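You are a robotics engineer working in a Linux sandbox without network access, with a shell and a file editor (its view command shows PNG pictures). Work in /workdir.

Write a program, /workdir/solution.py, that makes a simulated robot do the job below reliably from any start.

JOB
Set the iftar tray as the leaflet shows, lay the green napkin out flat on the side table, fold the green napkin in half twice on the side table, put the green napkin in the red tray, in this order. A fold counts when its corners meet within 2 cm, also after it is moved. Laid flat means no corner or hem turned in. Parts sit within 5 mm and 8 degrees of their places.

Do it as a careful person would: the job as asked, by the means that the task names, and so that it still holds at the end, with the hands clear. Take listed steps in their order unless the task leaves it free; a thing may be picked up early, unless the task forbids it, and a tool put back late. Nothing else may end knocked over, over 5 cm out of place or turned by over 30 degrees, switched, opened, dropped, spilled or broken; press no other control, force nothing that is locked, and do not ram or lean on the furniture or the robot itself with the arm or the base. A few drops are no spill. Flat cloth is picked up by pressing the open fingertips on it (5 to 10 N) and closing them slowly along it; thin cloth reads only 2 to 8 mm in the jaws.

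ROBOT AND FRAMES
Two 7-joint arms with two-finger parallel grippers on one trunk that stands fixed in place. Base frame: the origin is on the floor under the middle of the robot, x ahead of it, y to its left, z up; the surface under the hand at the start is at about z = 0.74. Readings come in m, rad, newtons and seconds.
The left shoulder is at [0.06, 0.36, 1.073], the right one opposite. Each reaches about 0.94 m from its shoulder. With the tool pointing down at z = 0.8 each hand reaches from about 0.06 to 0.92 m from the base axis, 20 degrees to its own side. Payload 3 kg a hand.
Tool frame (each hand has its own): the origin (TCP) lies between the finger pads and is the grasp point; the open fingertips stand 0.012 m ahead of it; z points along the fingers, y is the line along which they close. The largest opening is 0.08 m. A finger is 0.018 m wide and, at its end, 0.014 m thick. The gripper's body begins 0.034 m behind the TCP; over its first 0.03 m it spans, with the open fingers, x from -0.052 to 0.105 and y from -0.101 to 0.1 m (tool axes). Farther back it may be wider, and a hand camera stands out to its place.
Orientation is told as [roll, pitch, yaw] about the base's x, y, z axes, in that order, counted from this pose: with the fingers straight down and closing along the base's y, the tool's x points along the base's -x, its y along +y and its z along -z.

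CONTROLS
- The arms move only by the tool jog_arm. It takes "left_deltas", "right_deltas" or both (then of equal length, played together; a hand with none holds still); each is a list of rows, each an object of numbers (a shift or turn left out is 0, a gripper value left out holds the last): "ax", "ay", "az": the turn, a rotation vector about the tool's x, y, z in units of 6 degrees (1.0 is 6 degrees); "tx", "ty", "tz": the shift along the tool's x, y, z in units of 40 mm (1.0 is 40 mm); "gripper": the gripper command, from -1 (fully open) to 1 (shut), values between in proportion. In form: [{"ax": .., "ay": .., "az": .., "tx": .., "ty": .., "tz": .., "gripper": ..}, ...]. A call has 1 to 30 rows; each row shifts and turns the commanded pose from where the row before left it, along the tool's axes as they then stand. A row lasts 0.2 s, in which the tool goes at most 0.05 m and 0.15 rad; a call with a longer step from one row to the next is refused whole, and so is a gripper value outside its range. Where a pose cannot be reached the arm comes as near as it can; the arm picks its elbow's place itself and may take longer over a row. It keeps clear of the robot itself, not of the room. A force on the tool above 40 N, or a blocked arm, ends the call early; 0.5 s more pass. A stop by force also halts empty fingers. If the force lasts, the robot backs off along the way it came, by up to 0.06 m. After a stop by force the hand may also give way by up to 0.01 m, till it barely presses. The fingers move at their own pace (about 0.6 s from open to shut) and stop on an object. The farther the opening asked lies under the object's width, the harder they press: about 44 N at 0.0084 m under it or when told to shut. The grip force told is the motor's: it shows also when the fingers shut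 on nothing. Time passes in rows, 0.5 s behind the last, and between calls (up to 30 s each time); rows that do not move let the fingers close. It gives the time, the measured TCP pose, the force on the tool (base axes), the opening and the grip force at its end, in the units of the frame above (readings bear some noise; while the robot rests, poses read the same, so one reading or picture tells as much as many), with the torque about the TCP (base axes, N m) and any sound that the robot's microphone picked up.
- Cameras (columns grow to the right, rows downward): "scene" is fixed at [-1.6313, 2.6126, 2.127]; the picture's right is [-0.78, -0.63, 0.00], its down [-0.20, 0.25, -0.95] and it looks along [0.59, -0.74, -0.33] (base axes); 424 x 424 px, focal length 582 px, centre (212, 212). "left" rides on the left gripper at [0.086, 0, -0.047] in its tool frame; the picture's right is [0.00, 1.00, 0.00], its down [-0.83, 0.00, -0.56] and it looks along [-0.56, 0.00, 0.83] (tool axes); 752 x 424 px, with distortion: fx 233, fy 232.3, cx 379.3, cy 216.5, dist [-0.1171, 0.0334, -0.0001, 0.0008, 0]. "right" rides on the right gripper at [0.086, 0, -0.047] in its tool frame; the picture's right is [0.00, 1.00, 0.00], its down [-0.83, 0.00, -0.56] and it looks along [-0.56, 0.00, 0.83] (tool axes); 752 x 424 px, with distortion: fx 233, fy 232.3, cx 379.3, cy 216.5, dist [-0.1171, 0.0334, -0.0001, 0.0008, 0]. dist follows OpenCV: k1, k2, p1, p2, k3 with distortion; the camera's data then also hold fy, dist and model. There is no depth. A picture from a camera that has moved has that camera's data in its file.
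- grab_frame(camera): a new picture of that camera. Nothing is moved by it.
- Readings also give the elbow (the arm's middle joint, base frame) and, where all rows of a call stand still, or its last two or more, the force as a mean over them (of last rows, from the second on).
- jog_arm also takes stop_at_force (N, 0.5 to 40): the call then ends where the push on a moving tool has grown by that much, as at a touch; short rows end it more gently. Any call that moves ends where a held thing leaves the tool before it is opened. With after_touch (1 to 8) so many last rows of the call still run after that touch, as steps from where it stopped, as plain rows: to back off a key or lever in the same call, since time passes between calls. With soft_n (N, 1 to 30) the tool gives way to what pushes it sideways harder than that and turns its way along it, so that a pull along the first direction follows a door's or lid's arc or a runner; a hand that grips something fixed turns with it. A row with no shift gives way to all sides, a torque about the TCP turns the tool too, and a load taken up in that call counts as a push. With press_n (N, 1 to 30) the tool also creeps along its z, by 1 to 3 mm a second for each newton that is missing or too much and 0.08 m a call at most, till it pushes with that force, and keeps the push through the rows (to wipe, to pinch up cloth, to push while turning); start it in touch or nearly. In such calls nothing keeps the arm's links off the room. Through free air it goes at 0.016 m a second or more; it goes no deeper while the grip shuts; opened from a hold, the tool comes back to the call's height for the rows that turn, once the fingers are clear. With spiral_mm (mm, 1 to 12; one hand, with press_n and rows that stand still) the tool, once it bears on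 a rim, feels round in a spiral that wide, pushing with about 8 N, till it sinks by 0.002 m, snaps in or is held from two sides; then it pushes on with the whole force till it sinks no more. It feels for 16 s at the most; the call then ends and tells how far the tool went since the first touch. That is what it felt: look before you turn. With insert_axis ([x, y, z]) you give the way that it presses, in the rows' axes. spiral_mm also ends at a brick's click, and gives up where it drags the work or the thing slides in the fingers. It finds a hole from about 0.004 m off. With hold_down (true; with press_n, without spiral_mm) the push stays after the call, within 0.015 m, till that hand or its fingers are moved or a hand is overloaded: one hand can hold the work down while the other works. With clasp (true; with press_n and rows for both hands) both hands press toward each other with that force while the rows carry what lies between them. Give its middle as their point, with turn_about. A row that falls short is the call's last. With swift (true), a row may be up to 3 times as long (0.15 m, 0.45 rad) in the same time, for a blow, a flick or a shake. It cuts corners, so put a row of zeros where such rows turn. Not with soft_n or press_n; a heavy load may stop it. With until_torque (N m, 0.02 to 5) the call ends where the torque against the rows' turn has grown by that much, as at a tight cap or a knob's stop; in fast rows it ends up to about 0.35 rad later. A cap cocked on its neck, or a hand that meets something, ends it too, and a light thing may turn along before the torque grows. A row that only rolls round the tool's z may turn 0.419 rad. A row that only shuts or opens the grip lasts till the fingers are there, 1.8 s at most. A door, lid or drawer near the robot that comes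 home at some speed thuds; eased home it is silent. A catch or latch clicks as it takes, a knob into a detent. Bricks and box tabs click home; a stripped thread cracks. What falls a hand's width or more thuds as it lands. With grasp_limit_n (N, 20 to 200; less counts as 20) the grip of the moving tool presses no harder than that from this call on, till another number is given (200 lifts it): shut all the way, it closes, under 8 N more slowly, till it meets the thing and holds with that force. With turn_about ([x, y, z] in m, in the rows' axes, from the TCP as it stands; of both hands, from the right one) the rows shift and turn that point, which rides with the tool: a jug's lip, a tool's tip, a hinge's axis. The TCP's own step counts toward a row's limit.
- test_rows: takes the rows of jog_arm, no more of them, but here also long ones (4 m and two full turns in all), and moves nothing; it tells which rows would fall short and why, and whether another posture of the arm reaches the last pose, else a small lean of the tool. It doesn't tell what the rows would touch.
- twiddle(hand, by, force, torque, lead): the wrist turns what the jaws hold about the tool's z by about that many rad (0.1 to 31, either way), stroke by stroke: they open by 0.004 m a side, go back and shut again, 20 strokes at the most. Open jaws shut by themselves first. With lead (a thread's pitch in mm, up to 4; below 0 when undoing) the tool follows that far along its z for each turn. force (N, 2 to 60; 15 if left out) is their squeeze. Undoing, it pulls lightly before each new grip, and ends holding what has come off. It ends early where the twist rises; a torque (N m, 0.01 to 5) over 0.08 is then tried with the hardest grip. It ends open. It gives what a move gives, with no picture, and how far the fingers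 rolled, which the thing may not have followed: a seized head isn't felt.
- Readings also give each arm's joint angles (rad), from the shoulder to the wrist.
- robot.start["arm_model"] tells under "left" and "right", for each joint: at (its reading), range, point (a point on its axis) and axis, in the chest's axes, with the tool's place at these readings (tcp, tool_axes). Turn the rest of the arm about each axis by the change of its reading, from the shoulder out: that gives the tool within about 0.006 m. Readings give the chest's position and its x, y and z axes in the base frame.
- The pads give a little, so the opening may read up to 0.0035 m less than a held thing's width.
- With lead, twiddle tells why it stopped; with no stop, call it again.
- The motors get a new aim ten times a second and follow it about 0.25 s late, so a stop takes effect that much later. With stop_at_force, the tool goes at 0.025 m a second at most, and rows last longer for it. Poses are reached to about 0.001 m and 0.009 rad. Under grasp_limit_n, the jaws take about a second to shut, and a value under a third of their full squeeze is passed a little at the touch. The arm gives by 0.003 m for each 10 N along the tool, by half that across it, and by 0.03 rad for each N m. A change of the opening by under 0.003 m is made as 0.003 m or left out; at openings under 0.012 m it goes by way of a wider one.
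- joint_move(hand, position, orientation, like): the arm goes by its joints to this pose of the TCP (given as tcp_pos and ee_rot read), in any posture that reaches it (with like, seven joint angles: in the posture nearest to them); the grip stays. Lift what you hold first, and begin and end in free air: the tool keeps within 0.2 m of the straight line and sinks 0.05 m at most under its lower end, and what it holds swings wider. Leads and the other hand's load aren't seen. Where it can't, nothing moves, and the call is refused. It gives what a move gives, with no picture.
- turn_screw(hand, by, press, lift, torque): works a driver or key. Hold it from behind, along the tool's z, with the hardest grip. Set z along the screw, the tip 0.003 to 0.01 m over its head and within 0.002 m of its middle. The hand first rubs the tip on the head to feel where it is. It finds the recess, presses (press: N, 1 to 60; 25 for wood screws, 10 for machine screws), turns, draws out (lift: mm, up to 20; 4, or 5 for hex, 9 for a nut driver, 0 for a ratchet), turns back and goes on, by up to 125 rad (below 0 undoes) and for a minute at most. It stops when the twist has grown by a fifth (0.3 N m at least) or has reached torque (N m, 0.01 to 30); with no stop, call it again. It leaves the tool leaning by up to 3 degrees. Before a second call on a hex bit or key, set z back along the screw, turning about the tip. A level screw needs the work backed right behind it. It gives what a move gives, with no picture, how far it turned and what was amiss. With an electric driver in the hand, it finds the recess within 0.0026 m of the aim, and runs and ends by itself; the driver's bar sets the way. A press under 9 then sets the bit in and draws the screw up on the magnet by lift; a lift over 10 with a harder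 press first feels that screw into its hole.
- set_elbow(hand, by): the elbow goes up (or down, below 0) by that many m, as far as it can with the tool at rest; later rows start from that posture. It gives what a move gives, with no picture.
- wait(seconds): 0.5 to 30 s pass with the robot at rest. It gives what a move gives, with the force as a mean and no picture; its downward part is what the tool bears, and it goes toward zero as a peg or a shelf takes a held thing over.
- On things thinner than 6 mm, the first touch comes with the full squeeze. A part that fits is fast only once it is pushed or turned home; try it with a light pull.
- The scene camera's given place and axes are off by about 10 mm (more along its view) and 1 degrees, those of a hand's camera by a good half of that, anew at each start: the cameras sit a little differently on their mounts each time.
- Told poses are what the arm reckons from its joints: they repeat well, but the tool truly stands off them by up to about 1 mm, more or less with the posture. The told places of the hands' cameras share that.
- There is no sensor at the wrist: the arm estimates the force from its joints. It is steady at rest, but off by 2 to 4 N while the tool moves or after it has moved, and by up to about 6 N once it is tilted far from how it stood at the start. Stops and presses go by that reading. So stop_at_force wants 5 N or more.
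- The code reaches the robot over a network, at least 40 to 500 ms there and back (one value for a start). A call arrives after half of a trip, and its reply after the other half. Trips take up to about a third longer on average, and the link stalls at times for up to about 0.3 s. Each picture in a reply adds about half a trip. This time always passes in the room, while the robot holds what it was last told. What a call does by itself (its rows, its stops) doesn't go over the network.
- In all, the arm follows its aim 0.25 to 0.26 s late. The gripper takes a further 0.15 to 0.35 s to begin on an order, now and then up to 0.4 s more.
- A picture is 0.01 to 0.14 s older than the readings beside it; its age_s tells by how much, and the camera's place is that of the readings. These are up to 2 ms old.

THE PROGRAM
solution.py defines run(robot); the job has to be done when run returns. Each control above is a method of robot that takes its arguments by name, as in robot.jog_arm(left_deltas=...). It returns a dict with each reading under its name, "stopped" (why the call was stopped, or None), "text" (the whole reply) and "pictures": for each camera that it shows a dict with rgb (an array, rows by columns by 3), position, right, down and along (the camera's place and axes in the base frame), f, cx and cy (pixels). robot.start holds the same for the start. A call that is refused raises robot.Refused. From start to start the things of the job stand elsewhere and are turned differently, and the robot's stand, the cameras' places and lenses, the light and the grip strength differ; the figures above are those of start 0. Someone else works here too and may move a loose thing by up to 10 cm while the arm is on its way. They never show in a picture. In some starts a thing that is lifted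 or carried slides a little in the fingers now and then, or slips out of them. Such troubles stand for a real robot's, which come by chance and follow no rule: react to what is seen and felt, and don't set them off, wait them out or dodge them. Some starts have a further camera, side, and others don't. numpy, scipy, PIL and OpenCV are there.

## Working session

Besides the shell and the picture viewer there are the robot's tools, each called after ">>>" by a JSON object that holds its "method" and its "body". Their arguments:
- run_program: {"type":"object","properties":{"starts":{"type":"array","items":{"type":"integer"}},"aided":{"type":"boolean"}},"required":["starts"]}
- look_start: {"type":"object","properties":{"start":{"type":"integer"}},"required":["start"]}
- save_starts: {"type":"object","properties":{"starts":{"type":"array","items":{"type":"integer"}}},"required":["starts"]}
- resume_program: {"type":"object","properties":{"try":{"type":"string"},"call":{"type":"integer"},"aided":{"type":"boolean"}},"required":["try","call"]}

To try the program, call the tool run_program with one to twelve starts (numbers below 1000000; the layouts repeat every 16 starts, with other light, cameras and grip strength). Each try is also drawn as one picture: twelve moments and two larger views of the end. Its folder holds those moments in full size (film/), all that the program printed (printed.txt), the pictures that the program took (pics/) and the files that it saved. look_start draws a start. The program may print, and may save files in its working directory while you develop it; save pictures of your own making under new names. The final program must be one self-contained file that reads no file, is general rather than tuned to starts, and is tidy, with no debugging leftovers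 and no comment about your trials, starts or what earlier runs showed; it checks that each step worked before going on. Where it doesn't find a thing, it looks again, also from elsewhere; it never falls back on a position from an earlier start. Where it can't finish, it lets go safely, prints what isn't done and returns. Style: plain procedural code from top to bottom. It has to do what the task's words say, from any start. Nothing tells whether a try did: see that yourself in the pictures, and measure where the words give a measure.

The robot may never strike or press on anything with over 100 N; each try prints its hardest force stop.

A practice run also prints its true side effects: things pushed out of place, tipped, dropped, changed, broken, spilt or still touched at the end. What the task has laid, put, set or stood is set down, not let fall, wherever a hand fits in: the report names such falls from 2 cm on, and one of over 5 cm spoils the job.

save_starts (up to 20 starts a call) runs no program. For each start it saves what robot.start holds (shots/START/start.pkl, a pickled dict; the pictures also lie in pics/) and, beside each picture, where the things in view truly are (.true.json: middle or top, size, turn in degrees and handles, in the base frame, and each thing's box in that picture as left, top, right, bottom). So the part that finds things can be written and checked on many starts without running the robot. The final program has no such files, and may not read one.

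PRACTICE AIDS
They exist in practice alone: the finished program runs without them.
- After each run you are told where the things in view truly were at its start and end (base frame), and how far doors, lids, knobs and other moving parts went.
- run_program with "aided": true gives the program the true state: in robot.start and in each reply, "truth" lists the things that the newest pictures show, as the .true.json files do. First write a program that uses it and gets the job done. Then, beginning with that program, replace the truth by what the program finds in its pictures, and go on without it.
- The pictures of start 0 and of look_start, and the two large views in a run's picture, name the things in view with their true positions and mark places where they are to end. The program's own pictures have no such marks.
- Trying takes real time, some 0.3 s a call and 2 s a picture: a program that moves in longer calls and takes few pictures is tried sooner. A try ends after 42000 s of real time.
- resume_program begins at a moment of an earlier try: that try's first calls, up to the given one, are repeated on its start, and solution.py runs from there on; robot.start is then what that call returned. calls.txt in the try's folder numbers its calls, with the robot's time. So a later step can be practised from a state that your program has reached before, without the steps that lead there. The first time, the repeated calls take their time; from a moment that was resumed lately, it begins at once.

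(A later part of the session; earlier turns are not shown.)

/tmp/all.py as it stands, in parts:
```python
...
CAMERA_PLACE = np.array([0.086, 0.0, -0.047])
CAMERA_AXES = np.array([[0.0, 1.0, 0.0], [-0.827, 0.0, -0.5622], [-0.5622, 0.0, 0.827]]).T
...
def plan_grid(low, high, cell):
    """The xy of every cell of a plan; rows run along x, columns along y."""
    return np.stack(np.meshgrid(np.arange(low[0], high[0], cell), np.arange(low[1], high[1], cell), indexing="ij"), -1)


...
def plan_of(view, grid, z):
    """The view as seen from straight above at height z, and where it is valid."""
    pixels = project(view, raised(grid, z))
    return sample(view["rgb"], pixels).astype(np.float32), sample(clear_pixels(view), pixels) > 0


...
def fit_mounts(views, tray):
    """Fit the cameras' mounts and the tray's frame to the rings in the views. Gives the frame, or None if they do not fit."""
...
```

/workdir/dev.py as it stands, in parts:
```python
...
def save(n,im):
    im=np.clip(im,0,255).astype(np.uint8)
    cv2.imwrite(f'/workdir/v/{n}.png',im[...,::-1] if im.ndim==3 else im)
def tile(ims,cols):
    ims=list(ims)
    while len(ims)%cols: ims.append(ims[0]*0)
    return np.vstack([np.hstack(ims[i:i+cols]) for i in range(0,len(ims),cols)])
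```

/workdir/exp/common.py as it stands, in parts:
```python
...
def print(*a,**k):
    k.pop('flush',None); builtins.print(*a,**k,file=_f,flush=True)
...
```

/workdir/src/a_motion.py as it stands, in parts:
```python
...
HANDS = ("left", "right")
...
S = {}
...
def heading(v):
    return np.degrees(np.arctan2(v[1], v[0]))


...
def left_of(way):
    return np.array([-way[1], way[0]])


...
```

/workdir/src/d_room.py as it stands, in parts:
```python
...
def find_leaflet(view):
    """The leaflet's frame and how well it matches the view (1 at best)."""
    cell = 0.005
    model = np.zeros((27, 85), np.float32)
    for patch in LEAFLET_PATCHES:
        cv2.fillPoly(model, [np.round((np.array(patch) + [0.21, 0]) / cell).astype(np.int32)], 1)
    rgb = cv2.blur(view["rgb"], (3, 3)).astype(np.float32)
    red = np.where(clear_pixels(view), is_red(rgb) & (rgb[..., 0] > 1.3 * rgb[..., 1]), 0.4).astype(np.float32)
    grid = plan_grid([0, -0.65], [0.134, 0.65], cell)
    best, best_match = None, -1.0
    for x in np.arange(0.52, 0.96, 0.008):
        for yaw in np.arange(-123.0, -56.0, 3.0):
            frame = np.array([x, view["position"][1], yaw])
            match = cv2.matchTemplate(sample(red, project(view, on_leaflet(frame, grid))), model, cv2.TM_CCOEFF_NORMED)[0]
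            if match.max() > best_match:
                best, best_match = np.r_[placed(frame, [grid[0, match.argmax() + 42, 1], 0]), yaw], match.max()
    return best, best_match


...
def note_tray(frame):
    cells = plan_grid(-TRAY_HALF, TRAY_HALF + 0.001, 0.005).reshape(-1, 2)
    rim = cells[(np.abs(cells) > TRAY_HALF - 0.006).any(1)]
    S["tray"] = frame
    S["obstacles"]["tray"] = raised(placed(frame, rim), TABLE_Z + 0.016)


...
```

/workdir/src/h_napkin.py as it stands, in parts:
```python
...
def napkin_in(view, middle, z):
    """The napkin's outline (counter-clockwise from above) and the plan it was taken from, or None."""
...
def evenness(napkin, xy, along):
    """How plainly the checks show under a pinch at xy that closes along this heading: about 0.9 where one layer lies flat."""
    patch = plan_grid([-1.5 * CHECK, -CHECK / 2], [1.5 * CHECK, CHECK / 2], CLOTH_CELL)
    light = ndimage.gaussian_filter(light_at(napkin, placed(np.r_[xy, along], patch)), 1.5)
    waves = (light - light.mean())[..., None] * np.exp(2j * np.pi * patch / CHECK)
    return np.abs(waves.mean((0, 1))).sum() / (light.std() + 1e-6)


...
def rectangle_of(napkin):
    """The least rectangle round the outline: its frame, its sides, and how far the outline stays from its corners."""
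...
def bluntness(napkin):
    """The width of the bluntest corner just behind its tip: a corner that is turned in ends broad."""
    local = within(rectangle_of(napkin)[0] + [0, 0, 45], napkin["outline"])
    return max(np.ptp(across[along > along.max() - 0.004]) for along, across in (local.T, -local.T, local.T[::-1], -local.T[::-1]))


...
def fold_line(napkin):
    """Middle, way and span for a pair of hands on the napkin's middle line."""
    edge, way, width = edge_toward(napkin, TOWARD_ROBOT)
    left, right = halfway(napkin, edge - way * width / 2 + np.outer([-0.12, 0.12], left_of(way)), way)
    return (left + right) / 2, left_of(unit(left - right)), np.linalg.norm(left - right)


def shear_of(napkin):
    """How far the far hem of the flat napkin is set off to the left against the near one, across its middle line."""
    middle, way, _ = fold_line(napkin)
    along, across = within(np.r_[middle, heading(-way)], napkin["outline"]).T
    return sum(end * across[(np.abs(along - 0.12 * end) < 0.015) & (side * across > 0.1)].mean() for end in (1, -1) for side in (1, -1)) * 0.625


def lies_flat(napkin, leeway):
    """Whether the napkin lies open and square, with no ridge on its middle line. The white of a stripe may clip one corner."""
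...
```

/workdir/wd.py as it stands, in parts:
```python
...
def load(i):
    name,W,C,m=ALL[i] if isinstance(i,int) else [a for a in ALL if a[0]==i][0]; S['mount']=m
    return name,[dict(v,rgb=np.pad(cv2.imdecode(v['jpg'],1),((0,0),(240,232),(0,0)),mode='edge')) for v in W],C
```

View /workdir/v/a.png

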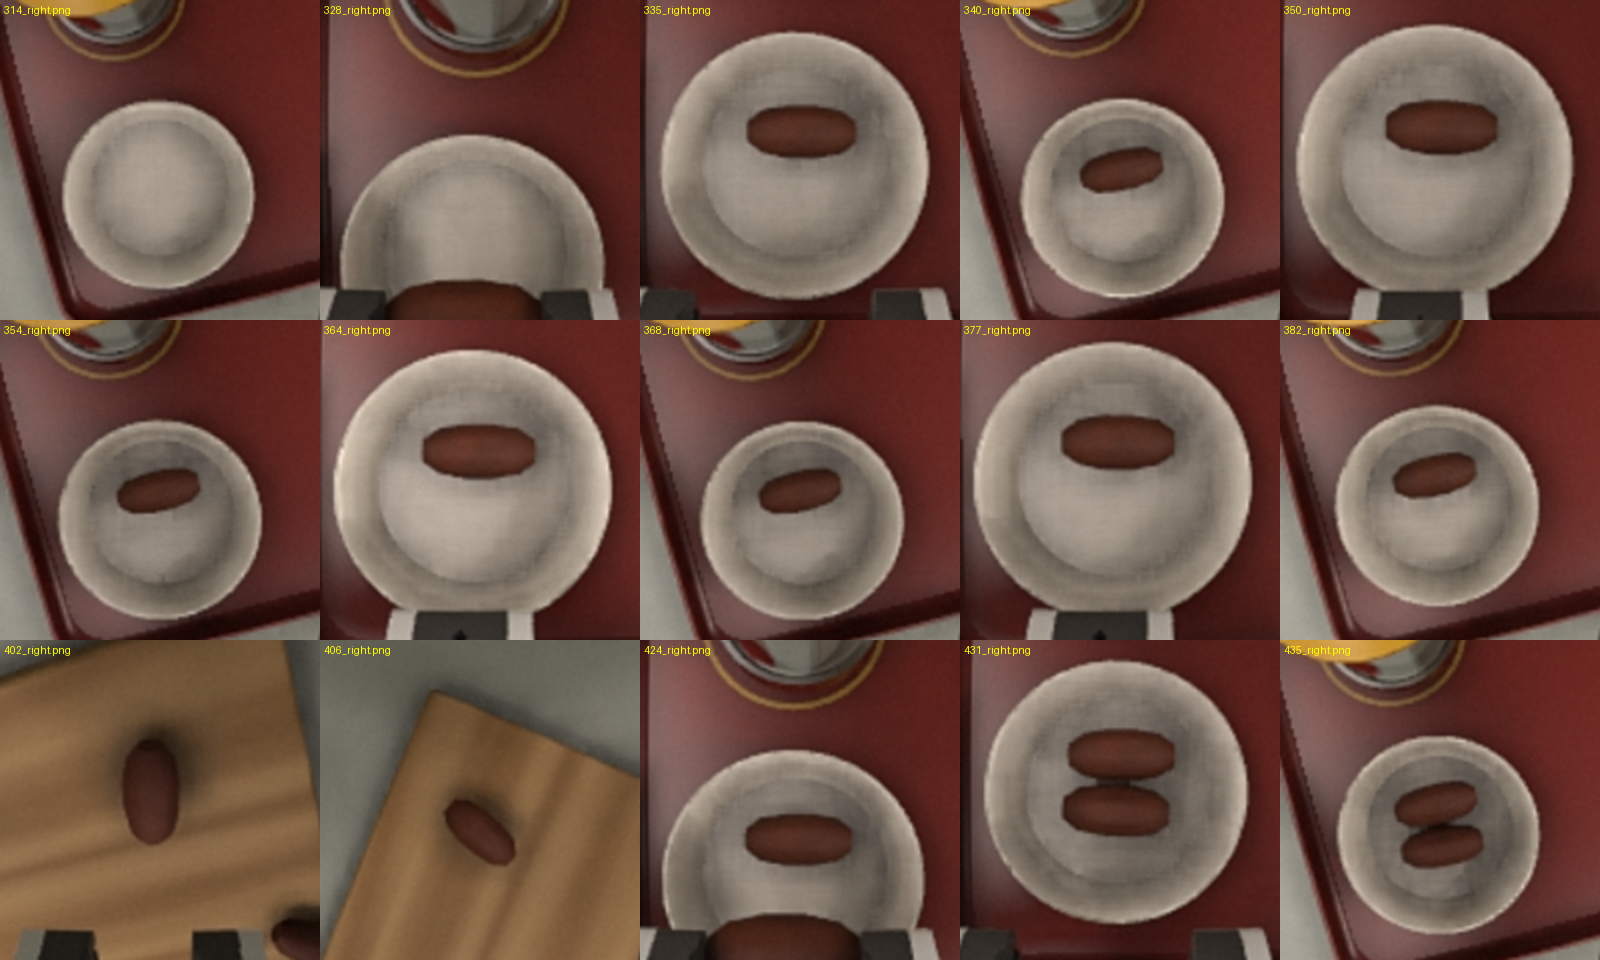

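```bash
cd /workdir && cat src/j_cloth.py
```

```text
# ---------------------------------------------------------------- handling cloth

NAPKIN_TURNS = 40     # how often the napkin is looked at and worked on, at most
PINCH_GAP = 0.04
PINCH_Z = TABLE_Z + TIP + 0.005
# Stances of a pair of hands: the yaw against their way and the pitch, of the left and of the right one.
FACING = ((90, -25), (-90, -12))
FACING_FLIPPED = ((-90, 25), (-90, -12))
ALIKE = ((-90, 0), (-90, 0))
# Ways of drawing hanging cloth down onto the table: distance still to go, height, and the hands' roll.
FLAT_LAY = ((0.29, 0.32, 20), (0.25, 0.28, 20), (0.12, 0.13, 20), (0.03, 0.045, 20), (0.0, 0.03, 20))
HALF_LAY = ((0.23, 0.18, 25), (0.22, 0.15, 25), (0.18, 0.138, 25), (0.145, 0.128, 25), (0.1, 0.11, 25),
            (0.055, 0.08, 20), (0.02, 0.045, 12), (0.0, 0.028, 5))
# The arc of the second fold: degrees gone, height gained, and the hand's roll.
SWING = ((0, 0, 0), (30, 0.04, 0), (60, 0.051, 0), (80, 0.058, 12), (100, 0.05, 25), (140, 0.035, 22), (160, 0.018, 20), (180, 0, 10))
SWING_BEYOND = 0.003
# The folded napkin's way: part of the way to the tray and height; then distance beyond the middle of its place, and height.
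BRUSH = ((0.15, 0.885), (0.35, 0.868), (0.55, 0.85), (0.75, 0.82), (1, 0.805))
OVER_RIM = ((-0.08, 0.805), (-0.03, 0.785), (0.03, 0.775), (0.048, 0.774))


def holds_cloth(hand):
    return 0.0011 < gap(hand) < 0.012


def shut_on_cloth(hand):
    jog({hand: [{"gripper": grip_value(0.022)}, {"gripper": 1.0}, {}]}, grasp_limit_n=200)
    return holds_cloth(hand)


def hover(hand, place, axes):
    """Bring the open fingers over a place on the napkin, and make sure that it still lies under both."""
    travel(hand, (place + 0.05 * UP, axes), 0.86, PINCH_GAP)
    view = look(hand)
    tips = [raised(place[:2] + side * 0.027 * axes[:2, 1] + 0.007 * circle(8), place[2] - TIP) for side in (1, -1)]
    require(sample(cloth_pixels(view), project(view, tips)).mean(1).min() > 0.8, "the napkin is no longer where it was seen")


def pinch(poses):
    """Press the open fingertips on the cloth, close them along it and lift a little."""
    for hand in poses:
        hover(hand, *poses[hand])
    follow({hand: [(place + rise * UP, axes) for rise in (0.012, 0.005, 0.0)] for hand, (place, axes) in poses.items()}, step=0.015)
    closing = [{"gripper": grip_value(opening)} for opening in (0.033, 0.026, 0.019, 0.012, 0.0)]
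    jog({hand: [{}] * 4 + closing + [{}] for hand in poses}, press_n=7, grasp_limit_n=200)
    follow({hand: [(place + 0.02 * UP, axes)] for hand, (place, axes) in poses.items()}, step=0.007)
    require(all(holds_cloth(hand) for hand in poses), "the pinch took no cloth")


def rolled(axes, way, roll):
    """The axes with the wrist leaned along way."""
    return turn(np.cross(UP, at(way, 0)), roll) @ axes


def pair(middle, way, span, z, stance, roll=0.0):
    """Poses of both hands, span apart on a line across way."""
    return {hand: (at(middle - side * left_of(way) * span / 2, z), rolled(attitude(heading(way) + yaw, pitch), way, roll))
            for hand, side, (yaw, pitch) in zip(HANDS, (1, -1), stance)}


def laying(end, span, stance, profile):
    """The steps of both hands along a profile, with less roll where an upright hand's wrist would have to bend back too far."""
    steps = []
    for back, height, most in profile:
        for roll in np.linspace(most, 0, 11):
            poses = pair(end - back * TOWARD_ROBOT, TOWARD_ROBOT, span, TABLE_Z + height, stance, roll)
            if stance != ALIKE or all(wrist_of(hand, *poses[hand])[2] > -17 for hand in HANDS):
                break
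        steps.append(poses)
    return steps


def free_around(points):
    """How far these places on the table keep from its edges, the tray and the leaflet."""
    front, left = S["table"]
    beyond = np.vstack([np.abs(within(S["tray"], points)) - TRAY_HALF, np.abs(within(S["leaflet"], points) - [0, 0.1]) - [0.215, 0.1]])
    apart = np.linalg.norm(np.maximum(beyond, 0), axis=1) + np.minimum(beyond.max(1), 0)
    return min(points[:, 0].min() - front, left - points[:, 1].max(), apart.min())


def best_end(width, span, stance, profile):
    """Where beside the tray a lay of cloth of this width should end, to leave cloth and arms the most room."""
    swept = np.array(list(itertools.product(np.linspace(0, profile[0][0] + 0.01, 7), np.linspace(-width / 2, width / 2, 7))))

    def room(end):
        steps = laying(end, span, stance, (profile[0], profile[-1])) + [pair(end + [0.05, 0], TOWARD_ROBOT, 0.24, PINCH_Z, ALIKE)]
        reach = min(reach_margin(hand, *poses[hand]) for poses in steps for hand in HANDS)
        return min(free_around(end + swept), reach + 0.015, 0.04) + 0.1 * reach - 0.05 * end[1]

    def passes_tray(end):
        low = np.linspace(profile[-1], np.add(profile[-1], (0.18, 0, 0)), 7)
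        return all(clearance(*poses["right"], PINCH_GAP) > 0.008 for poses in laying(end, span + 0.04, stance, low))

    ends = sorted(plan_grid([0.25, S["tray"][1] + 0.2], [0.46, S["tray"][1] + 0.46], 0.0125).reshape(-1, 2), key=room, reverse=True)
    return next(filter(passes_tray, ends), ends[0])


def flat_end():
    return best_end(0.32, 0.267, FACING, FLAT_LAY)


def let_go(hand, opening, shift):
    """Open the fingers a little, draw them off the cloth by shift, and rise."""
    set_fingers(hand, opening)
    place, axes = pose(hand)
    follow({hand: [(place + at(shift, 0.03), axes), (place + at(shift, 0.05), axes), in_reach(hand, at(place, 0.96), axes)]}, step=0.025)


# ---------------------------------------------------------------- spreading the napkin

HANGING = np.array([0.5, 0.18])       # where both hands can work on the napkin in the air
HANGING_Z = 1.36
WING_GAP = 0.038
# Where to pinch it first: from a corner along the hem and inward, and what that is worth.
PINCH_SPOTS = ((0.057, 0.027, 0), (0.044, 0.027, -0.04), (0.057, 0.057, -0.15), (0.087, 0.027, -0.15), (0.087, 0.057, -0.3))


def watching(aside):
    """The right hand's pose for looking at the hanging napkin, so many degrees round it."""
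    return at(HANGING + 0.2 * direction(aside - 81), 1.12), attitude(100 + aside, -65)


def rated_corners(napkin):
    """The napkin's corners with their diagonals, and how good it is to take it up there.

    An open napkin is taken up opposite a neat corner, by the diagonal that it has not just hung from, as hanging stretches that.
    A heap is taken by its plainest corner, a fold where its hems meet."""
    corners = corners_of(napkin)
    for rank, (corner, diagonal) in enumerate(corners):
        way = unit(corner - napkin["middle"])
        if napkin["area"] > 0.55 * NAPKIN ** 2:
            opposite = max(corners, key=lambda far: np.linalg.norm(far[0] - corner))
            yield corner, diagonal, 4 * max(neatness(napkin, *opposite), 0.5) + 0.3 * abs(way @ direction(45))
        else:
            yield corner, diagonal, 0.6 * way @ S["hems"] - 0.22 * min(rank, 2)


def grips_on(hand, napkin):
    """Poses in which the hand can pinch the napkin near a corner, with both fingertips well on the cloth and off the tray's rim.

    Places where one layer lies flat come first, those that have been tried before come late."""
    spots = []
    for corner, diagonal, rating in rated_corners(napkin):
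        for (along, inward, worth), (hem, across) in itertools.product(PINCH_SPOTS, hems_at(diagonal)):
            xy = corner + along * hem + inward * across
            tips = xy + np.outer([-0.027, 0.027], hem)
            in_tray = (np.abs(within(S["tray"], tips)) < TRAY_HALF - 0.025).all()
            if min(depth_in(napkin, tip) for tip in tips) > 0.013 and (in_tray or free_around(tips) > 0.025):
                worth += rating + evenness(napkin, xy, heading(hem)) - 0.2 * tries_near(xy)
                spots.append((worth, at(xy, PINCH_Z + in_tray * (TRAY_Z - TABLE_Z)), heading(across)))
    for _, place, yaw in sorted(spots, key=lambda spot: -spot[0]):
        for pitch, more in itertools.product((0, -12, 12, -22, 22), (0, 180)):
            axes = attitude(yaw + more, pitch)
            if reach_margin(hand, place, axes) > 0.005 and clearance(place, axes, PINCH_GAP) > 0.008:
                yield place, axes


def lift_napkin(hand, napkin):
    """Pinch the napkin and lift it till it hangs. Tells whether this hand had room for that."""
    place, axes = next(grips_on(hand, napkin), (None, None))
    if place is None:
        return False
    S["tried"].append(place[:2])
    park(other(hand))
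    pinch({hand: (place, axes)})
    S["hems"] = np.zeros(2)
    clear, height = place[:2] + 0.4 * (napkin["middle"] - place[:2]), 1.23 if surface_z(place) == TRAY_Z else 1.15
    follow({hand: [in_reach(hand, at(clear, 0.95), axes), in_reach(hand, at(clear, height), attitude(60 if hand == "right" else -60, -30))]})
    require(holds_cloth(hand), "the napkin slipped out")
    return True


def fingers_up(twist, pitch=-160):
    return axes_of([twist, *angles_of("left", attitude(-110, pitch))[1:]])


def see_lowest_corner():
    """Look from beside and from below at the napkin that hangs from the right hand. Gives its lowest tip."""
    move("left", at(HANGING + [0.06, 0.2], 1.2), attitude(-110, -100))
    views = [look("left")]
    for twist in (-170, -110, -50, 10):
        move("left", at(HANGING + [0.05, 0.045] + 0.07 * unit(fingers_up(twist)[:2, 0]), 1.165), fingers_up(twist))
        views.append(look("left"))
    found = lowest_tip(views, pose("right")[0] + [0.02, 0.02, 0])
    require(found and pose("right")[0][2] - found[0][2] > 0.17, "no corner of the napkin hangs free")
    return found


def take_lowest_corner():
    """Take the hanging napkin's lowest corner with the left hand, and let it hang from that."""
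    follow({"right": [(at(HANGING, 1.28), attitude(60, -45)), (at(HANGING, 1.55), attitude(60, -70))]})
    move("left", at(HANGING + [0.01, 0.3], 1.2), attitude(-110, -50), opening=MAX_GAP)
    tip, way, plane = see_lowest_corner()
    if tip[2] > 1.245:
        move("right", pose("right")[0] - (tip[2] - 1.205) * UP, step=0.02)
        tip, way, plane = see_lowest_corner()
    twist = min(range(-140, 40, 3), key=lambda a: abs(fingers_up(a)[:2, 1] @ direction(plane)))
    for depth in (0.02, 0.04):
        follow({"left": [(tip - 0.045 * UP, fingers_up(twist)), (tip + depth * way, fingers_up(twist))]}, step=0.03, opening=MAX_GAP)
        if shut_on_cloth("left"):
            break
    require(holds_cloth("left"), "the left hand missed the corner")
    (top, level), middle = pose("right"), at(HANGING, 1.33)
    span = min(np.linalg.norm(top - tip) - 0.03, 0.25)
    follow({"left": [(middle + span * np.array([0, 0.48, -0.24]), fingers_up(twist, -90)), (middle + [0, 0.48 * span, 0], attitude(-65))],
            "right": [(middle + span * np.array([0, -0.24, 0.4]), level), (middle - [0, 0.52 * span, 0], level)]}, step=0.03)
    set_fingers("right", MAX_GAP)
    move("right", middle - [0, 0.21, 0])
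    swing_to("right", *watching(0), like=[0.6, 0.02, -0.2, 2.14, 1.28, 1.19, -2.06])


def turn_and_watch():
    """Turn the hanging napkin before the right camera. Gives the views as if the camera had gone round it."""
    views = []
    for yaw, aside in np.linspace((-215, 25), (85, -25), 15):
        follow(by_hand([{"left": (at(HANGING, HANGING_Z), attitude(yaw)), "right": watching(aside)}] * (3 if views else 16)))
        view = look("right")
        clear_pixels(view)
        back = turn(UP, -angles_of("left", pose("left")[1])[0])
        views.append(dict(view, tool=(back @ (view["tool"][0] - pose("left")[0]), back @ view["tool"][1])))
    return views


def wing_grasps(views):
    """Ways to take a side corner: cost, the left hand's yaw for it and its yaw once the hem is uncurled, the corner and its wing."""
    hull = hull_of(views, [-0.12, -0.12, -0.34], [0.12, 0.12, -0.2], 0.008)
    for worth, corner, wing in side_corners(views):
        sense = np.sign(np.cross(wing, corner)[2])
        flipped, curl = divmod((sense * heading(-wing) - 45) % 360, 180)
        uncurled = 90 if flipped else -90
        beside = np.vstack([corner, hull[np.abs(hull[:, 2] - corner[2] - 0.016) < 0.025]])
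        for askew, twisted in itertools.product(range(-40, 41, 5), (0, -360, 360)):
            yaw = uncurled + 10 - sense * (curl + 45) + askew + twisted
            jut = ((corner - beside)[:, :2] @ direction(100 - yaw)).max()
            if worth > 0.2 and -220 <= yaw <= 88:
                cost = max(jut - 0.012, 0) / 0.04 + (askew / 70) ** 2 + abs(twisted) / 600 - min(worth, 0.8)
                yield cost, yaw, np.clip(uncurled + twisted, -90, 90), corner, wing


def take_side_corner():
    """Take a corner next to the one that the left hand holds with the right hand. Gives the left yaw that uncurls the hem."""
    for _ in range(2):
        grasps = list(wing_grasps(turn_and_watch()))
        require(grasps, "no side corner of the napkin hangs free")
        _, yaw, uncurled, corner, wing = min(grasps, key=lambda grasp: grasp[0])
        follow(by_hand([{"left": (at(HANGING, HANGING_Z), attitude(yaw)), "right": watching(0)}] * 12))
        place = pose("left")[0] + turn(UP, yaw) @ (corner + 0.015 * wing - 0.016 * unit(corner))
        axes = attitude(100, -100)
        before = place - 0.08 * at(direction(100 + wrap(heading(wing) + yaw - 100) / 2), 0)
        move("right", before, axes, opening=WING_GAP)
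        move("right", place, axes, step=0.02)
        if shut_on_cloth("right"):
            return uncurled
        follow({"right": [(before, axes), watching(0)]}, opening=MAX_GAP)
    raise RuntimeError("the right hand missed the side corner")


def lay_flat(uncurled):
    """Stretch the hem between the two hands, and draw the napkin down onto the table behind it."""
    (top, axes), low = pose("left"), pose("right")[0]
    span, yaw = np.linalg.norm(top - low), angles_of("left", axes)[0]
    steps, end, stance = [], flat_end(), FACING if uncurled < 0 else FACING_FLIPPED
    for part in np.linspace(0, 1, 7)[1:]:
        middle = (1 - part) * (top + low) / 2 + part * np.array([0.54, end[1], 1.14])
        half = unit((1 - part) * unit(top - low) + [0, part, 0]) * span / 2
        steps.append({"left": (middle + half, axes_of([yaw + part * (uncurled - yaw), -25 * part, 0])),
                      "right": (middle - half, attitude(100 - 10 * part, -100 + 88 * part))})
    follow(by_hand(steps))
    require(all(holds_cloth(hand) for hand in HANDS), "a corner slipped out")
    follow(by_hand(laying(end, span, stance, FLAT_LAY)), step=0.023)
    jog({hand: [{"gripper": grip_value(0.06)}] for hand in HANDS})
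    follow(by_hand(laying(end, span + 0.05, stance, ((-0.015, 0.06, 20), (-0.015, 0.08, 20), (0.05, 0.14, 0), (0.05, 0.24, 0)))), step=0.03)


def trail_down(hand):
    """Lay the napkin that hangs from this hand on the table, its lowest corner trailing where the right hand reaches it, and let go."""
    axes = attitude(-60) if hand == "left" else attitude(60, -10)
    start, end = flat_end() + [[0.17, -0.07], [0.03, 0.08 if hand == "left" else 0]]
    if pose(hand)[0][2] > 0.95:
        profile = ((0, 1.2), (0, 1.12), (0.47, 0.92), (0.87, 0.79), (1, 0.768))
        path = [in_reach(hand, at(start + part * (end - start), z), axes) for part, z in profile]
        if not feasible({hand: path}):
            swing_to(hand, *path[0])
        follow({hand: path}, step=0.04)
    else:
        move(hand, at(pose(hand)[0], 0.775), step=0.025)
    let_go(hand, 0.06, 0.015 * unit(end - start))


def spread(napkin):
    """Lay the napkin out flat, or else bring it where the right hand can take it."""
    if lift_napkin("right", napkin):
        take_lowest_corner()
        lay_flat(take_side_corner())
    else:
        require(lift_napkin("left", napkin), "there is no room to pinch the napkin")
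        trail_down("left")


# ---------------------------------------------------------------- folding the napkin, and putting it in the tray

def fold_once(napkin):
    """Pinch the middle line, lift it till both halves hang together, and lay them down."""
    middle, way, span = fold_line(napkin)
    end = best_end(0.31, span, ALIKE, HALF_LAY)
    pinch(pair(middle, way, span, PINCH_Z, ALIKE))
    follow(by_hand([pair(middle, way, span, 0.92, ALIKE, 10)] + laying(end, span, ALIKE, HALF_LAY)), step=0.023)
    require(all(holds_cloth(hand) for hand in HANDS), "the fold slipped out")


def fold_again(shear):
    """Carry the left hand's end of the folded edge in a low arc over the napkin, to where the right hand let go of the other.

    The arc ends a little beyond that, the more so the more the shear has set off the first two layers."""
    beyond = np.array([0, SWING_BEYOND - shear / 3, 0])
    start, end = pose("left")[0], pose("right")[0] - 2 * beyond
    let_go("right", 0.02, 0.004 * TOWARD_ROBOT)
    park("right")
    path = []
    for angle in range(10, 181, 10):
        rise, roll = (np.interp(angle, *np.transpose(SWING)[[0, column]]) for column in (1, 2))
        radius = np.sqrt(np.sum((end - start) ** 2) / 4 - rise ** 2)
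        path.append(((start + end) / 2 + at(radius * direction(90 - angle), rise), rolled(attitude(90 - angle), direction(-angle), roll)))
    follow({"left": path}, step=0.02)
    S["hems"] = direction(-45)
    let_go("left", 0.02, 0.004 * TOWARD_ROBOT)


def slide_over_edge(napkin):
    """Press the fingertips on the folded napkin and slide it till the crease of its second fold juts over the table's edge."""
    edge, outward, width = edge_toward(napkin, LEFTWARD)
    start = edge - outward * width / 2
    goal = np.array([np.clip(start[0], 0.45, 0.55), S["table"][1] + 0.03 - width / 2])
    path = [(at(start + part * (goal - start), PINCH_Z), attitude(-45 + part * (90 - heading(outward)))) for part in np.linspace(0, 1, 16)]
    hover("left", *path[0])
    move("left", *path[0], step=0.015)
    require(not jog({"left": [{}] * 5 + [row_between(a, b) for a, b in zip(path, path[1:])]}, press_n=7), "the napkin did not slide")
    let_go("left", PINCH_GAP, (0, 0))


def take_crease():
    """Raise the jutting crease on one finger, take all its layers by their faces, and lift the napkin till it hangs."""
    x = pose("left")[0][0]

    def beside(out, z, roll=75):
        return np.array([x, S["table"][1] + out, z]), rolled(attitude(0), LEFTWARD, roll)

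    follow({"left": [beside(0.06, 0.85)]}, opening=0.07)
    follow({"left": [beside(0.06, 0.733), beside(0.009, 0.733), beside(0.011, 0.772)]}, step=0.015)
    jog({"left": [{"gripper": grip_value(opening)} for opening in (0.055, 0.04)]})
    require(shut_on_cloth("left"), "the fingers missed the crease")
    follow({"left": [beside(0.0, 0.82, 50), beside(-0.04, 0.87, 20), beside(-0.08, 0.92, 0)]}, step=0.024)


def way_into_tray(start):
    """Poses that draw the hanging napkin along the table and over the rim into the tray's free end, clear of the parts; and their way."""
    way = min((direction(S["tray"][2] + more) for more in (0, 90, 180)), key=lambda w: w[1])
    for aside, roll in itertools.product((0, -0.01, -0.018), (15, 5)):
        middle = placed(S["tray"], FREE_END + [aside, -0.003])
        places = [at(start + part * (middle - 0.2 * way - start), z) for part, z in BRUSH]
        places += [at(middle + along * way, z) for along, z in OVER_RIM]
        path = [in_reach("left", place, rolled(attitude(heading(way) + 90), way, roll)) for place in places]
        if min(clearance(place + ahead * at(way, 0), axes, 0.02, ("tray",)) for place, axes in path for ahead in (0, 0.012)) > 0.008:
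            return path, way
    raise RuntimeError("the hand finds no way into the tray")


def put_in_tray(napkin):
    """Take the folded napkin by its crease and draw it into the tray: the drag keeps its layers together."""
    slide_over_edge(napkin)
    take_crease()
    path, way = way_into_tray(pose("left")[0][:2])
    follow({"left": path}, step=0.02)
    S["hems"] = unit(left_of(way) - way)
    let_go("left", 0.02, 0.012 * way)


def free_the_hands():
    """After a step on the napkin broke off: put down what is held, and take both hands away."""
    holding = [hand for hand in HANDS if holds_cloth(hand)]
    if len(holding) == 2 and pose("left")[0][2] < 0.95:
        attempt(follow, {hand: [(at(pose(hand)[0], 0.78), pose(hand)[1])] for hand in HANDS}, step=0.025)
        holding = []
    empty = [hand for hand in HANDS if hand not in holding[:1]]
    for hand in empty:
        if pose(hand)[0][2] < 0.765:
            attempt(move, hand, at(pose(hand)[0], 0.77), step=0.015)
        set_fingers(hand, 0.05)
    attempt(follow, {hand: [(pose(hand)[0] - 0.06 * pose(hand)[1][:, 2], pose(hand)[1])] for hand in empty})
    for hand in empty:
        attempt(park, hand)
    for hand in holding[:1]:
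        attempt(trail_down, hand)


def see_to_napkin(done):
    """Look at the napkin and do what comes next with it, till it lies folded in the tray. Keeps account in done."""
    mishaps, middle = 0, flat_end() + [0.13, -0.05]
    for turns in range(NAPKIN_TURNS):
        try:
            napkin = see_napkin(middle)
            middle = flat_end() + [0.13, 0]
            in_tray = (np.abs(within(S["tray"], napkin["outline"])) < TRAY_HALF).all()
            on_table = (np.abs(within(S["tray"], napkin["middle"])) > TRAY_HALF + 0.05).any()
            done -= {FOLD}
            if LAY in done and (in_tray and lies_folded(napkin, 0.0) or on_table and lies_folded(napkin, 0.006) and mishaps < 3):
                done.add(FOLD)
                if in_tray:
                    done.add(PUT)
                    return
                put_in_tray(napkin)
                middle = placed(S["tray"], FREE_END)
            elif lies_flat(napkin, np.clip(0.002 * (turns - 2), 0, 0.012)) and mishaps < 3:
                done.add(LAY)
                fold_once(napkin)
                fold_again(shear_of(napkin))
            else:
                mishaps = 0
                spread(napkin)
        except (RuntimeError, S["robot"].Refused) as trouble:
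            print(f"A step with the napkin broke off: {trouble}.")
            mishaps += 1
            free_the_hands()
```

```bash
cd /workdir && cat t53.py; cat dev.py | head -60
```

```text
exec(open('dev.py').read())
ims=[]
for d in sys.argv[1:]:
    for v in views(d,lambda v:v['tag'].endswith('see_napkin')):
        t=[t for t in v['truth'] if t['name']=='green napkin']
        if not t: continue
        C=np.array(t[0]['own_corners'])
        S['mount']=v['mount']; c=np.array(t[0]['centre'][:2])
        g=plan_grid(c-.2,c+.2,.0015); rgb,_=plan_of(v,g,.742); im=np.ascontiguousarray(np.clip(rgb*1.2,0,255).astype(np.uint8)[::-1,::-1])
        for i,p in enumerate(C): q=len(im)-1-(p[:2]-g[0,0])/.0015; cv2.circle(im,(int(q[1]),int(q[0])),2,(255,0,255),-1); cv2.putText(im,str(i),(int(q[1])+3,int(q[0])),0,.4,(255,0,255),1)
        cv2.putText(im,f"{d[-2:]} #{v['n']} {t[0]['lies_open']}",(2,14),0,.5,(255,255,0),1); ims.append(im[:266,:266])
save('a',tile(ims,6))
import sys,pickle,glob,time
for f in sorted(glob.glob('/workdir/src/*.py')): exec(compile(open(f).read(),f,'exec'))
np.set_printoptions(precision=4,suppress=True,linewidth=200)
PIX=0.0
def views(d,sel=None):
    if not d.startswith(('runs','/')): d='/workdir/runs/'+d
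    f=open(f'{d}/log.pkl','rb'); V=[]
    while True:
        try: v=pickle.load(f)
        except Exception: break
        S['mount']=v['mount']
        if sel is None or (sel(v) if callable(sel) else v['n'] in sel):
            v['rgb']=cv2.imdecode(v['rgb'],1); V.append(v); S.update(v['state'])
    S.setdefault('obstacles',{}); S.setdefault('wall',-1.0); S.setdefault('held',None)
    return V
def tru(V,name):
    for v in V:
        t=[t for t in v['truth'] if t['name']==name]
        if t: return t
def save(n,im):
    im=np.clip(im,0,255).astype(np.uint8)
    cv2.imwrite(f'/workdir/v/{n}.png',im[...,::-1] if im.ndim==3 else im)
def tile(ims,cols):
    ims=list(ims)
    while len(ims)%cols: ims.append(ims[0]*0)
    return np.vstack([np.hstack(ims[i:i+cols]) for i in range(0,len(ims),cols)])
```

```bash
cd /workdir && sed -n '1,75p' src/b_camera.py; grep -n "def fit_mounts" -A32 src/c_tray.py
```

```text
# ---------------------------------------------------------------- cameras

# A hand's camera in its tool frame, as built; the true mount is measured at each start.
CAMERA_PLACE = np.array([0.086, 0.0, -0.047])
CAMERA_AXES = np.array([[0.0, 1.0, 0.0], [-0.827, 0.0, -0.5622], [-0.5622, 0.0, 0.827]]).T


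def look(hand):
    """A new picture of this hand's camera, with the pose and opening that the hand had."""
    picture = S["robot"].grab_frame(camera=hand)["pictures"][hand]
    return dict(picture, hand=hand, tool=pose(hand), gap=gap(hand))


def camera_pose(view):
    """Place and axes (right, down, along) of a view's camera, with its mount corrected."""
    mount = S["mount"][view["hand"]]
    place, axes = view["tool"]
    return place + axes @ (CAMERA_PLACE + CAMERA_AXES @ mount[:3]), axes @ CAMERA_AXES @ cv2.Rodrigues(mount[3:])[0]


def project(view, points):
    """Pixels of base-frame points; those that the lens cannot see land far outside the picture."""
    place, axes = camera_pose(view)
    local = (np.asarray(points) - place) @ axes
    depth = np.maximum(local[..., 2], 1e-6)
    x, y = np.clip(local[..., 0] / depth, -3, 3), np.clip(local[..., 1] / depth, -3, 3)
    k1, k2, p1, p2, k3 = view["dist"]
    r2 = x * x + y * y
    radial = 1 + r2 * (k1 + r2 * (k2 + r2 * k3))
    return np.stack([view["f"] * (x * radial + 2 * p1 * x * y + p2 * (r2 + 2 * x * x)) + view["cx"] - 0.5,
                     view["fy"] * (y * radial + 2 * p2 * x * y + p1 * (r2 + 2 * y * y)) + view["cy"] - 0.5], -1)


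def rays(view, pixels):
    """The camera's place and the unit directions in which it sees the pixels."""
    place, axes = camera_pose(view)
    lens = np.array([[view["f"], 0, view["cx"] - 0.5], [0, view["fy"], view["cy"] - 0.5], [0, 0, 1]])
    flat = cv2.undistortPointsIter(np.array(pixels, float).reshape(-1, 1, 2), lens, np.array(view["dist"], float),
                                   None, None, (cv2.TERM_CRITERIA_COUNT, 25, 0))[:, 0]
    ways = np.column_stack([flat, np.ones(len(flat))]) @ axes.T
    return place, ways / np.linalg.norm(ways, axis=1, keepdims=True)


def on_plane(view, pixels, z):
    place, ways = rays(view, pixels)
    return place[:2] + ways[:, :2] * ((z - place[2]) / np.minimum(ways[:, 2], -1e-3))[:, None]


def sample(image, pixels):
    pixels = np.asarray(pixels, np.float32)
    return cv2.remap(image, pixels[..., 0], pixels[..., 1], cv2.INTER_LINEAR)


def box_corners(xs, ys, zs):
    return np.array([[x, y, z] for x in xs for y in ys for z in zs])


def clear_pixels(view):
    """1 where the picture shows the room, 0 where the hand's own fingers and body may hide it."""
    if "clear" not in view:
        clear = np.zeros(view["rgb"].shape[:2], np.uint8)
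        clear[2:-2, 2:-2] = 1
        place, axes = view["tool"]
        half = view["gap"] / 2
        parts = [box_corners([0.0, 0.035], np.linspace(-0.1, 0.1, 9), [-0.032, -0.06])]
        for side in (-1, 1):
            pad = box_corners([-0.011, 0.011], side * (half + np.array([-0.003, 0.017])), [-0.012, 0.014])
            root = box_corners([-0.013, 0.013], side * (half + np.array([-0.003, 0.031])), [-0.03, -0.06])
            parts += [pad, np.vstack([pad[::2], root])]
        for part in parts:
            cv2.fillConvexPoly(clear, cv2.convexHull(project(view, place + part @ axes.T).astype(np.int32)), 0)
        view["clear"] = clear
    return view["clear"]
102:def fit_mounts(views, tray):
103-    """Fit the cameras' mounts and the tray's frame to the rings in the views. Gives the frame, or None if they do not fit."""
104-    seen = []
105-    for view in views:
106-        for centre in rings_in(view)[0]:
107-            ring = min((BOWL_RING, GLASS_RING), key=lambda r: np.linalg.norm(placed(tray, r) - centre))
108-            seen.append((view, ring, ring_pixels(view, centre)))
109-    hands = sorted({view["hand"] for view in views})
110-    if min((sum(view["hand"] == hand for view, _, _ in seen) for hand in hands), default=0) < 5:
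111-        return None
112-
113-    def misfit(x):
114-        S["mount"].update(zip(hands, x[3:].reshape(-1, 6).copy()))
115-        radii = [np.linalg.norm(on_plane(view, pixels, TRAY_Z) - placed(x[:3], ring), axis=1) for view, ring, pixels in seen]
116-        return np.concatenate([np.concatenate(radii) - RING_RADIUS, np.repeat(0.01 * x[3:], 25)])
117-
118-    before = dict(S["mount"])
119-    start = np.concatenate([tray] + [before[hand] for hand in hands])
120-    fit = least_squares(misfit, start, loss="soft_l1", f_scale=0.0005, x_scale=[0.01, 0.01, 1] + [0.01] * 6 * len(hands))
121-    if np.sqrt(np.mean(misfit(fit.x) ** 2)) < 0.0007:
122-        return fit.x[:3]
123-    S["mount"] = before
124-    return None
```

```bash
cd /workdir && cat > plain.py <<'E'
# offline views from plain (unaided) runs
exec(open('/workdir/dev.py').read())
import json,os
def jl(f): return json.load(open(f[:-4]+'.json'))
def pics(d):
    fs=[f for f in glob.glob(f'/workdir/runs/{d}/pics/*.png') if f.endswith(('left.png','right.png'))]
    return sorted(((int(os.path.basename(f).split('_')[0]),f) for f in fs if not os.path.basename(f).startswith('000')))
CAL={}
def pview(d,n,f,gap=0.08,load=True):
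    hand='left' if f.endswith('left.png') else 'right'
    j=jl(f); A=np.array([j['right'],j['down'],j['along']]).T
    if (d,hand) not in CAL:
        j0=jl(f'/workdir/runs/{d}/pics/000_{hand}.png'); A0=np.array([j0['right'],j0['down'],j0['along']]).T
        CAL[d,hand]=A0
    axes=Rotation.from_matrix(A@CAMERA_AXES.T).as_matrix()
    v=dict(j,hand=hand,gap=gap,n=n,tool=(np.array(j['position'])-axes@CAMERA_PLACE,axes))
    if load: v['rgb']=cv2.imread(f)[...,::-1].copy()
    return v
def setup(d,tray):
    S.update(mount={h:np.zeros(6) for h in HANDS},obstacles={},wall=-1,held=None)
    V=[pview(d,n,f) for n,f in pics(d)[:11]]
    V=[v for v in V if v['n']>10 and v['tool'][0][2]<1.04]
    fr=fit_mounts(V,np.array(tray,float)); fr=fit_mounts(V,fr if fr is not None else np.array(tray,float))
    note_tray(fr if fr is not None else np.array(tray,float)); return fr
def tops(d):
    for n,f in pics(d):
        v=pview(d,n,f,load=False)
        if n>100 and abs(v['position'][2]-1.1)<0.03 and v['along'][2]<-0.85 and abs(v['right'][0])>0.9: yield pview(d,n,f)
E
cat > t60.py <<'E'
exec(open('plain.py').read())
d=sys.argv[1]; print(setup(d,eval(sys.argv[2])),S['mount'])
ims=[]
for v in tops(d):
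    nap=napkin_in(v,np.array(v['position'][:2]),.742)
    if not nap: continue
    c=nap['middle']; _,sides,miss=rectangle_of(nap)
    s=f"{v['n']} sides {sides*1000//1} area {nap['area']/.09:.3f} miss {np.sort(miss)*1000//1} blunt {bluntness(nap)*1000:.0f}"
    if sides.min()>.27:
        try:
            m,w,_=fold_line(nap); s+=f" even {min(evenness(nap,m+a*left_of(w),heading(w)) for a in np.linspace(-.12,.12,5)):.2f} shear {shear_of(nap)*1000:.0f} flat {lies_flat(nap,0)} {lies_flat(nap,.012)}"
        except Exception as e: s+=str(e)
    print(s)
    g=plan_grid(c-.2,c+.2,.002); rgb,_=plan_of(v,g,.742); im=np.ascontiguousarray(np.clip(rgb*1.2,0,255).astype(np.uint8)[::-1,::-1])[:200,:200].copy()
    cv2.putText(im,f"{v['n']}",(2,14),0,.5,(255,255,0),1); ims.append(im)
save('a',tile(ims,8))
E
python t60.py 118_start109 "[.542,-.252,-103]"
```

```text
[   0.5417   -0.2521 -103.085 ] {'left': array([-0.0022,  0.001 ,  0.0019, -0.0026,  0.0032,  0.0023]), 'right': array([ 0.0071, -0.0006, -0.0047, -0.0057,  0.0071, -0.0066])}
471 sides [211. 199.] area 0.323 miss [16. 34. 37. 84.] blunt 139
602 sides [310. 150.] area 0.470 miss [ 4.  7.  9. 13.] blunt 13
715 sides [413. 204.] area 0.491 miss [ 10.  13. 135. 150.] blunt 22
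844 sides [277. 244.] area 0.638 miss [ 0.  7. 10. 18.] blunt 13
955 sides [291. 284.] area 0.693 miss [14. 19. 24. 83.] blunt 20 even 0.27 shear nan flat False False
1083 sides [303. 300.] area 0.951 miss [ 4.  6. 14. 28.] blunt 28 even 0.71 shear -22 flat False False
1193 sides [301. 292.] area 0.915 miss [ 8. 13. 14. 19.] blunt 23 even 0.58 shear -4 flat False False
1304 sides [391. 180.] area 0.430 miss [  7.  25.  97. 139.] blunt 136
1470 sides [303. 299.] area 0.957 miss [ 4.  6.  8. 22.] blunt 14 even 0.83 shear -13 flat False False
1582 sides [301. 296.] area 0.932 miss [ 4. 10. 14. 18.] blunt 13 even 0.47 shear -10 flat False False
1708 sides [301. 301.] area 0.990 miss [4. 4. 5. 6.] blunt 13 even 0.83 shear -1 flat True True
1742 sides [162. 159.] area 0.265 miss [ 3.  5.  9. 19.] blunt 37
1864 sides [296. 151.] area 0.309 miss [ 10.  40.  44. 100.] blunt 24
1991 sides [306. 300.] area 0.971 miss [ 2.  2. 10. 11.] blunt 14 even 0.81 shear -12 flat False True
2024 sides [165. 163.] area 0.266 miss [ 9. 14. 14. 18.] blunt 34
2192 sides [313. 135.] area 0.356 miss [31. 33. 40. 45.] blunt 62
2355 sides [287. 264.] area 0.613 miss [  4.   8.  40. 100.] blunt 20
2433 sides [176. 149.] area 0.216 miss [ 3. 20. 40. 40.] blunt 18
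2619 sides [290. 262.] area 0.621 miss [  5.  12.  21. 105.] blunt 96
2746 sides [311. 292.] area 0.924 miss [ 6. 17. 23. 27.] blunt 13 even 0.71 shear -23 flat False False
2856 sides [303. 299.] area 0.976 miss [4. 5. 6. 7.] blunt 13 even 0.80 shear -3 flat True True
2889 sides [161. 160.] area 0.267 miss [ 6.  9. 10. 15.] blunt 25
2997 sides [301. 300.] area 0.960 miss [ 2.  4.  9. 14.] blunt 13 even 0.77 shear -17 flat False False
3161 sides [296. 282.] area 0.719 miss [ 1. 13. 20. 87.] blunt 26 even 0.43 shear nan flat False False
3273 sides [287. 264.] area 0.648 miss [ 2.  6. 14. 80.] blunt 19
3300 sides [281. 261.] area 0.637 miss [ 2.  9. 15. 73.] blunt 21
3411 sides [326. 197.] area 0.412 miss [  8.  24.  47. 146.] blunt 43
3537 sides [302. 302.] area 0.969 miss [ 2.  3. 10. 11.] blunt 13 even 0.81 shear -10 flat False True
3569 sides [166. 154.] area 0.265 miss [ 4.  6.  8. 17.] blunt 26
3695 sides [302. 301.] area 0.978 miss [4. 4. 5. 9.] blunt 13 even 0.82 shear -8 flat True True
3726 sides [163. 163.] area 0.261 miss [ 8. 12. 14. 27.] blunt 47
3798 sides [196. 143.] area 0.199 miss [10. 34. 40. 56.] blunt 86
3925 sides [304. 186.] area 0.382 miss [  7.  22.  76. 117.] blunt 21
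4052 sides [302. 237.] area 0.615 miss [ 6. 17. 53. 60.] blunt 22
4161 sides [301. 275.] area 0.766 miss [ 4.  5. 31. 51.] blunt 16 even 0.50 shear 2 flat False False
4270 sides [302. 297.] area 0.961 miss [ 3.  3.  6. 15.] blunt 21 even 0.82 shear -12 flat False True
4304 sides [156. 154.] area 0.257 miss [ 2.  2.  4. 12.] blunt 25
4336 sides [153. 150.] area 0.243 miss [3. 3. 5. 8.] blunt 11/workdir/src/h_napkin.py:132: RuntimeWarning: Mean of empty slice.
  return sum(end * across[(np.abs(along - 0.12 * end) < 0.015) & (side * across > 0.1)].mean() for end in (1, -1) for side in (1, -1)) * 0.625
numpy/_core/_methods.py:144: RuntimeWarning: invalid value encountered in scalar divide
  ret = ret.dtype.type(ret / rcount)
```

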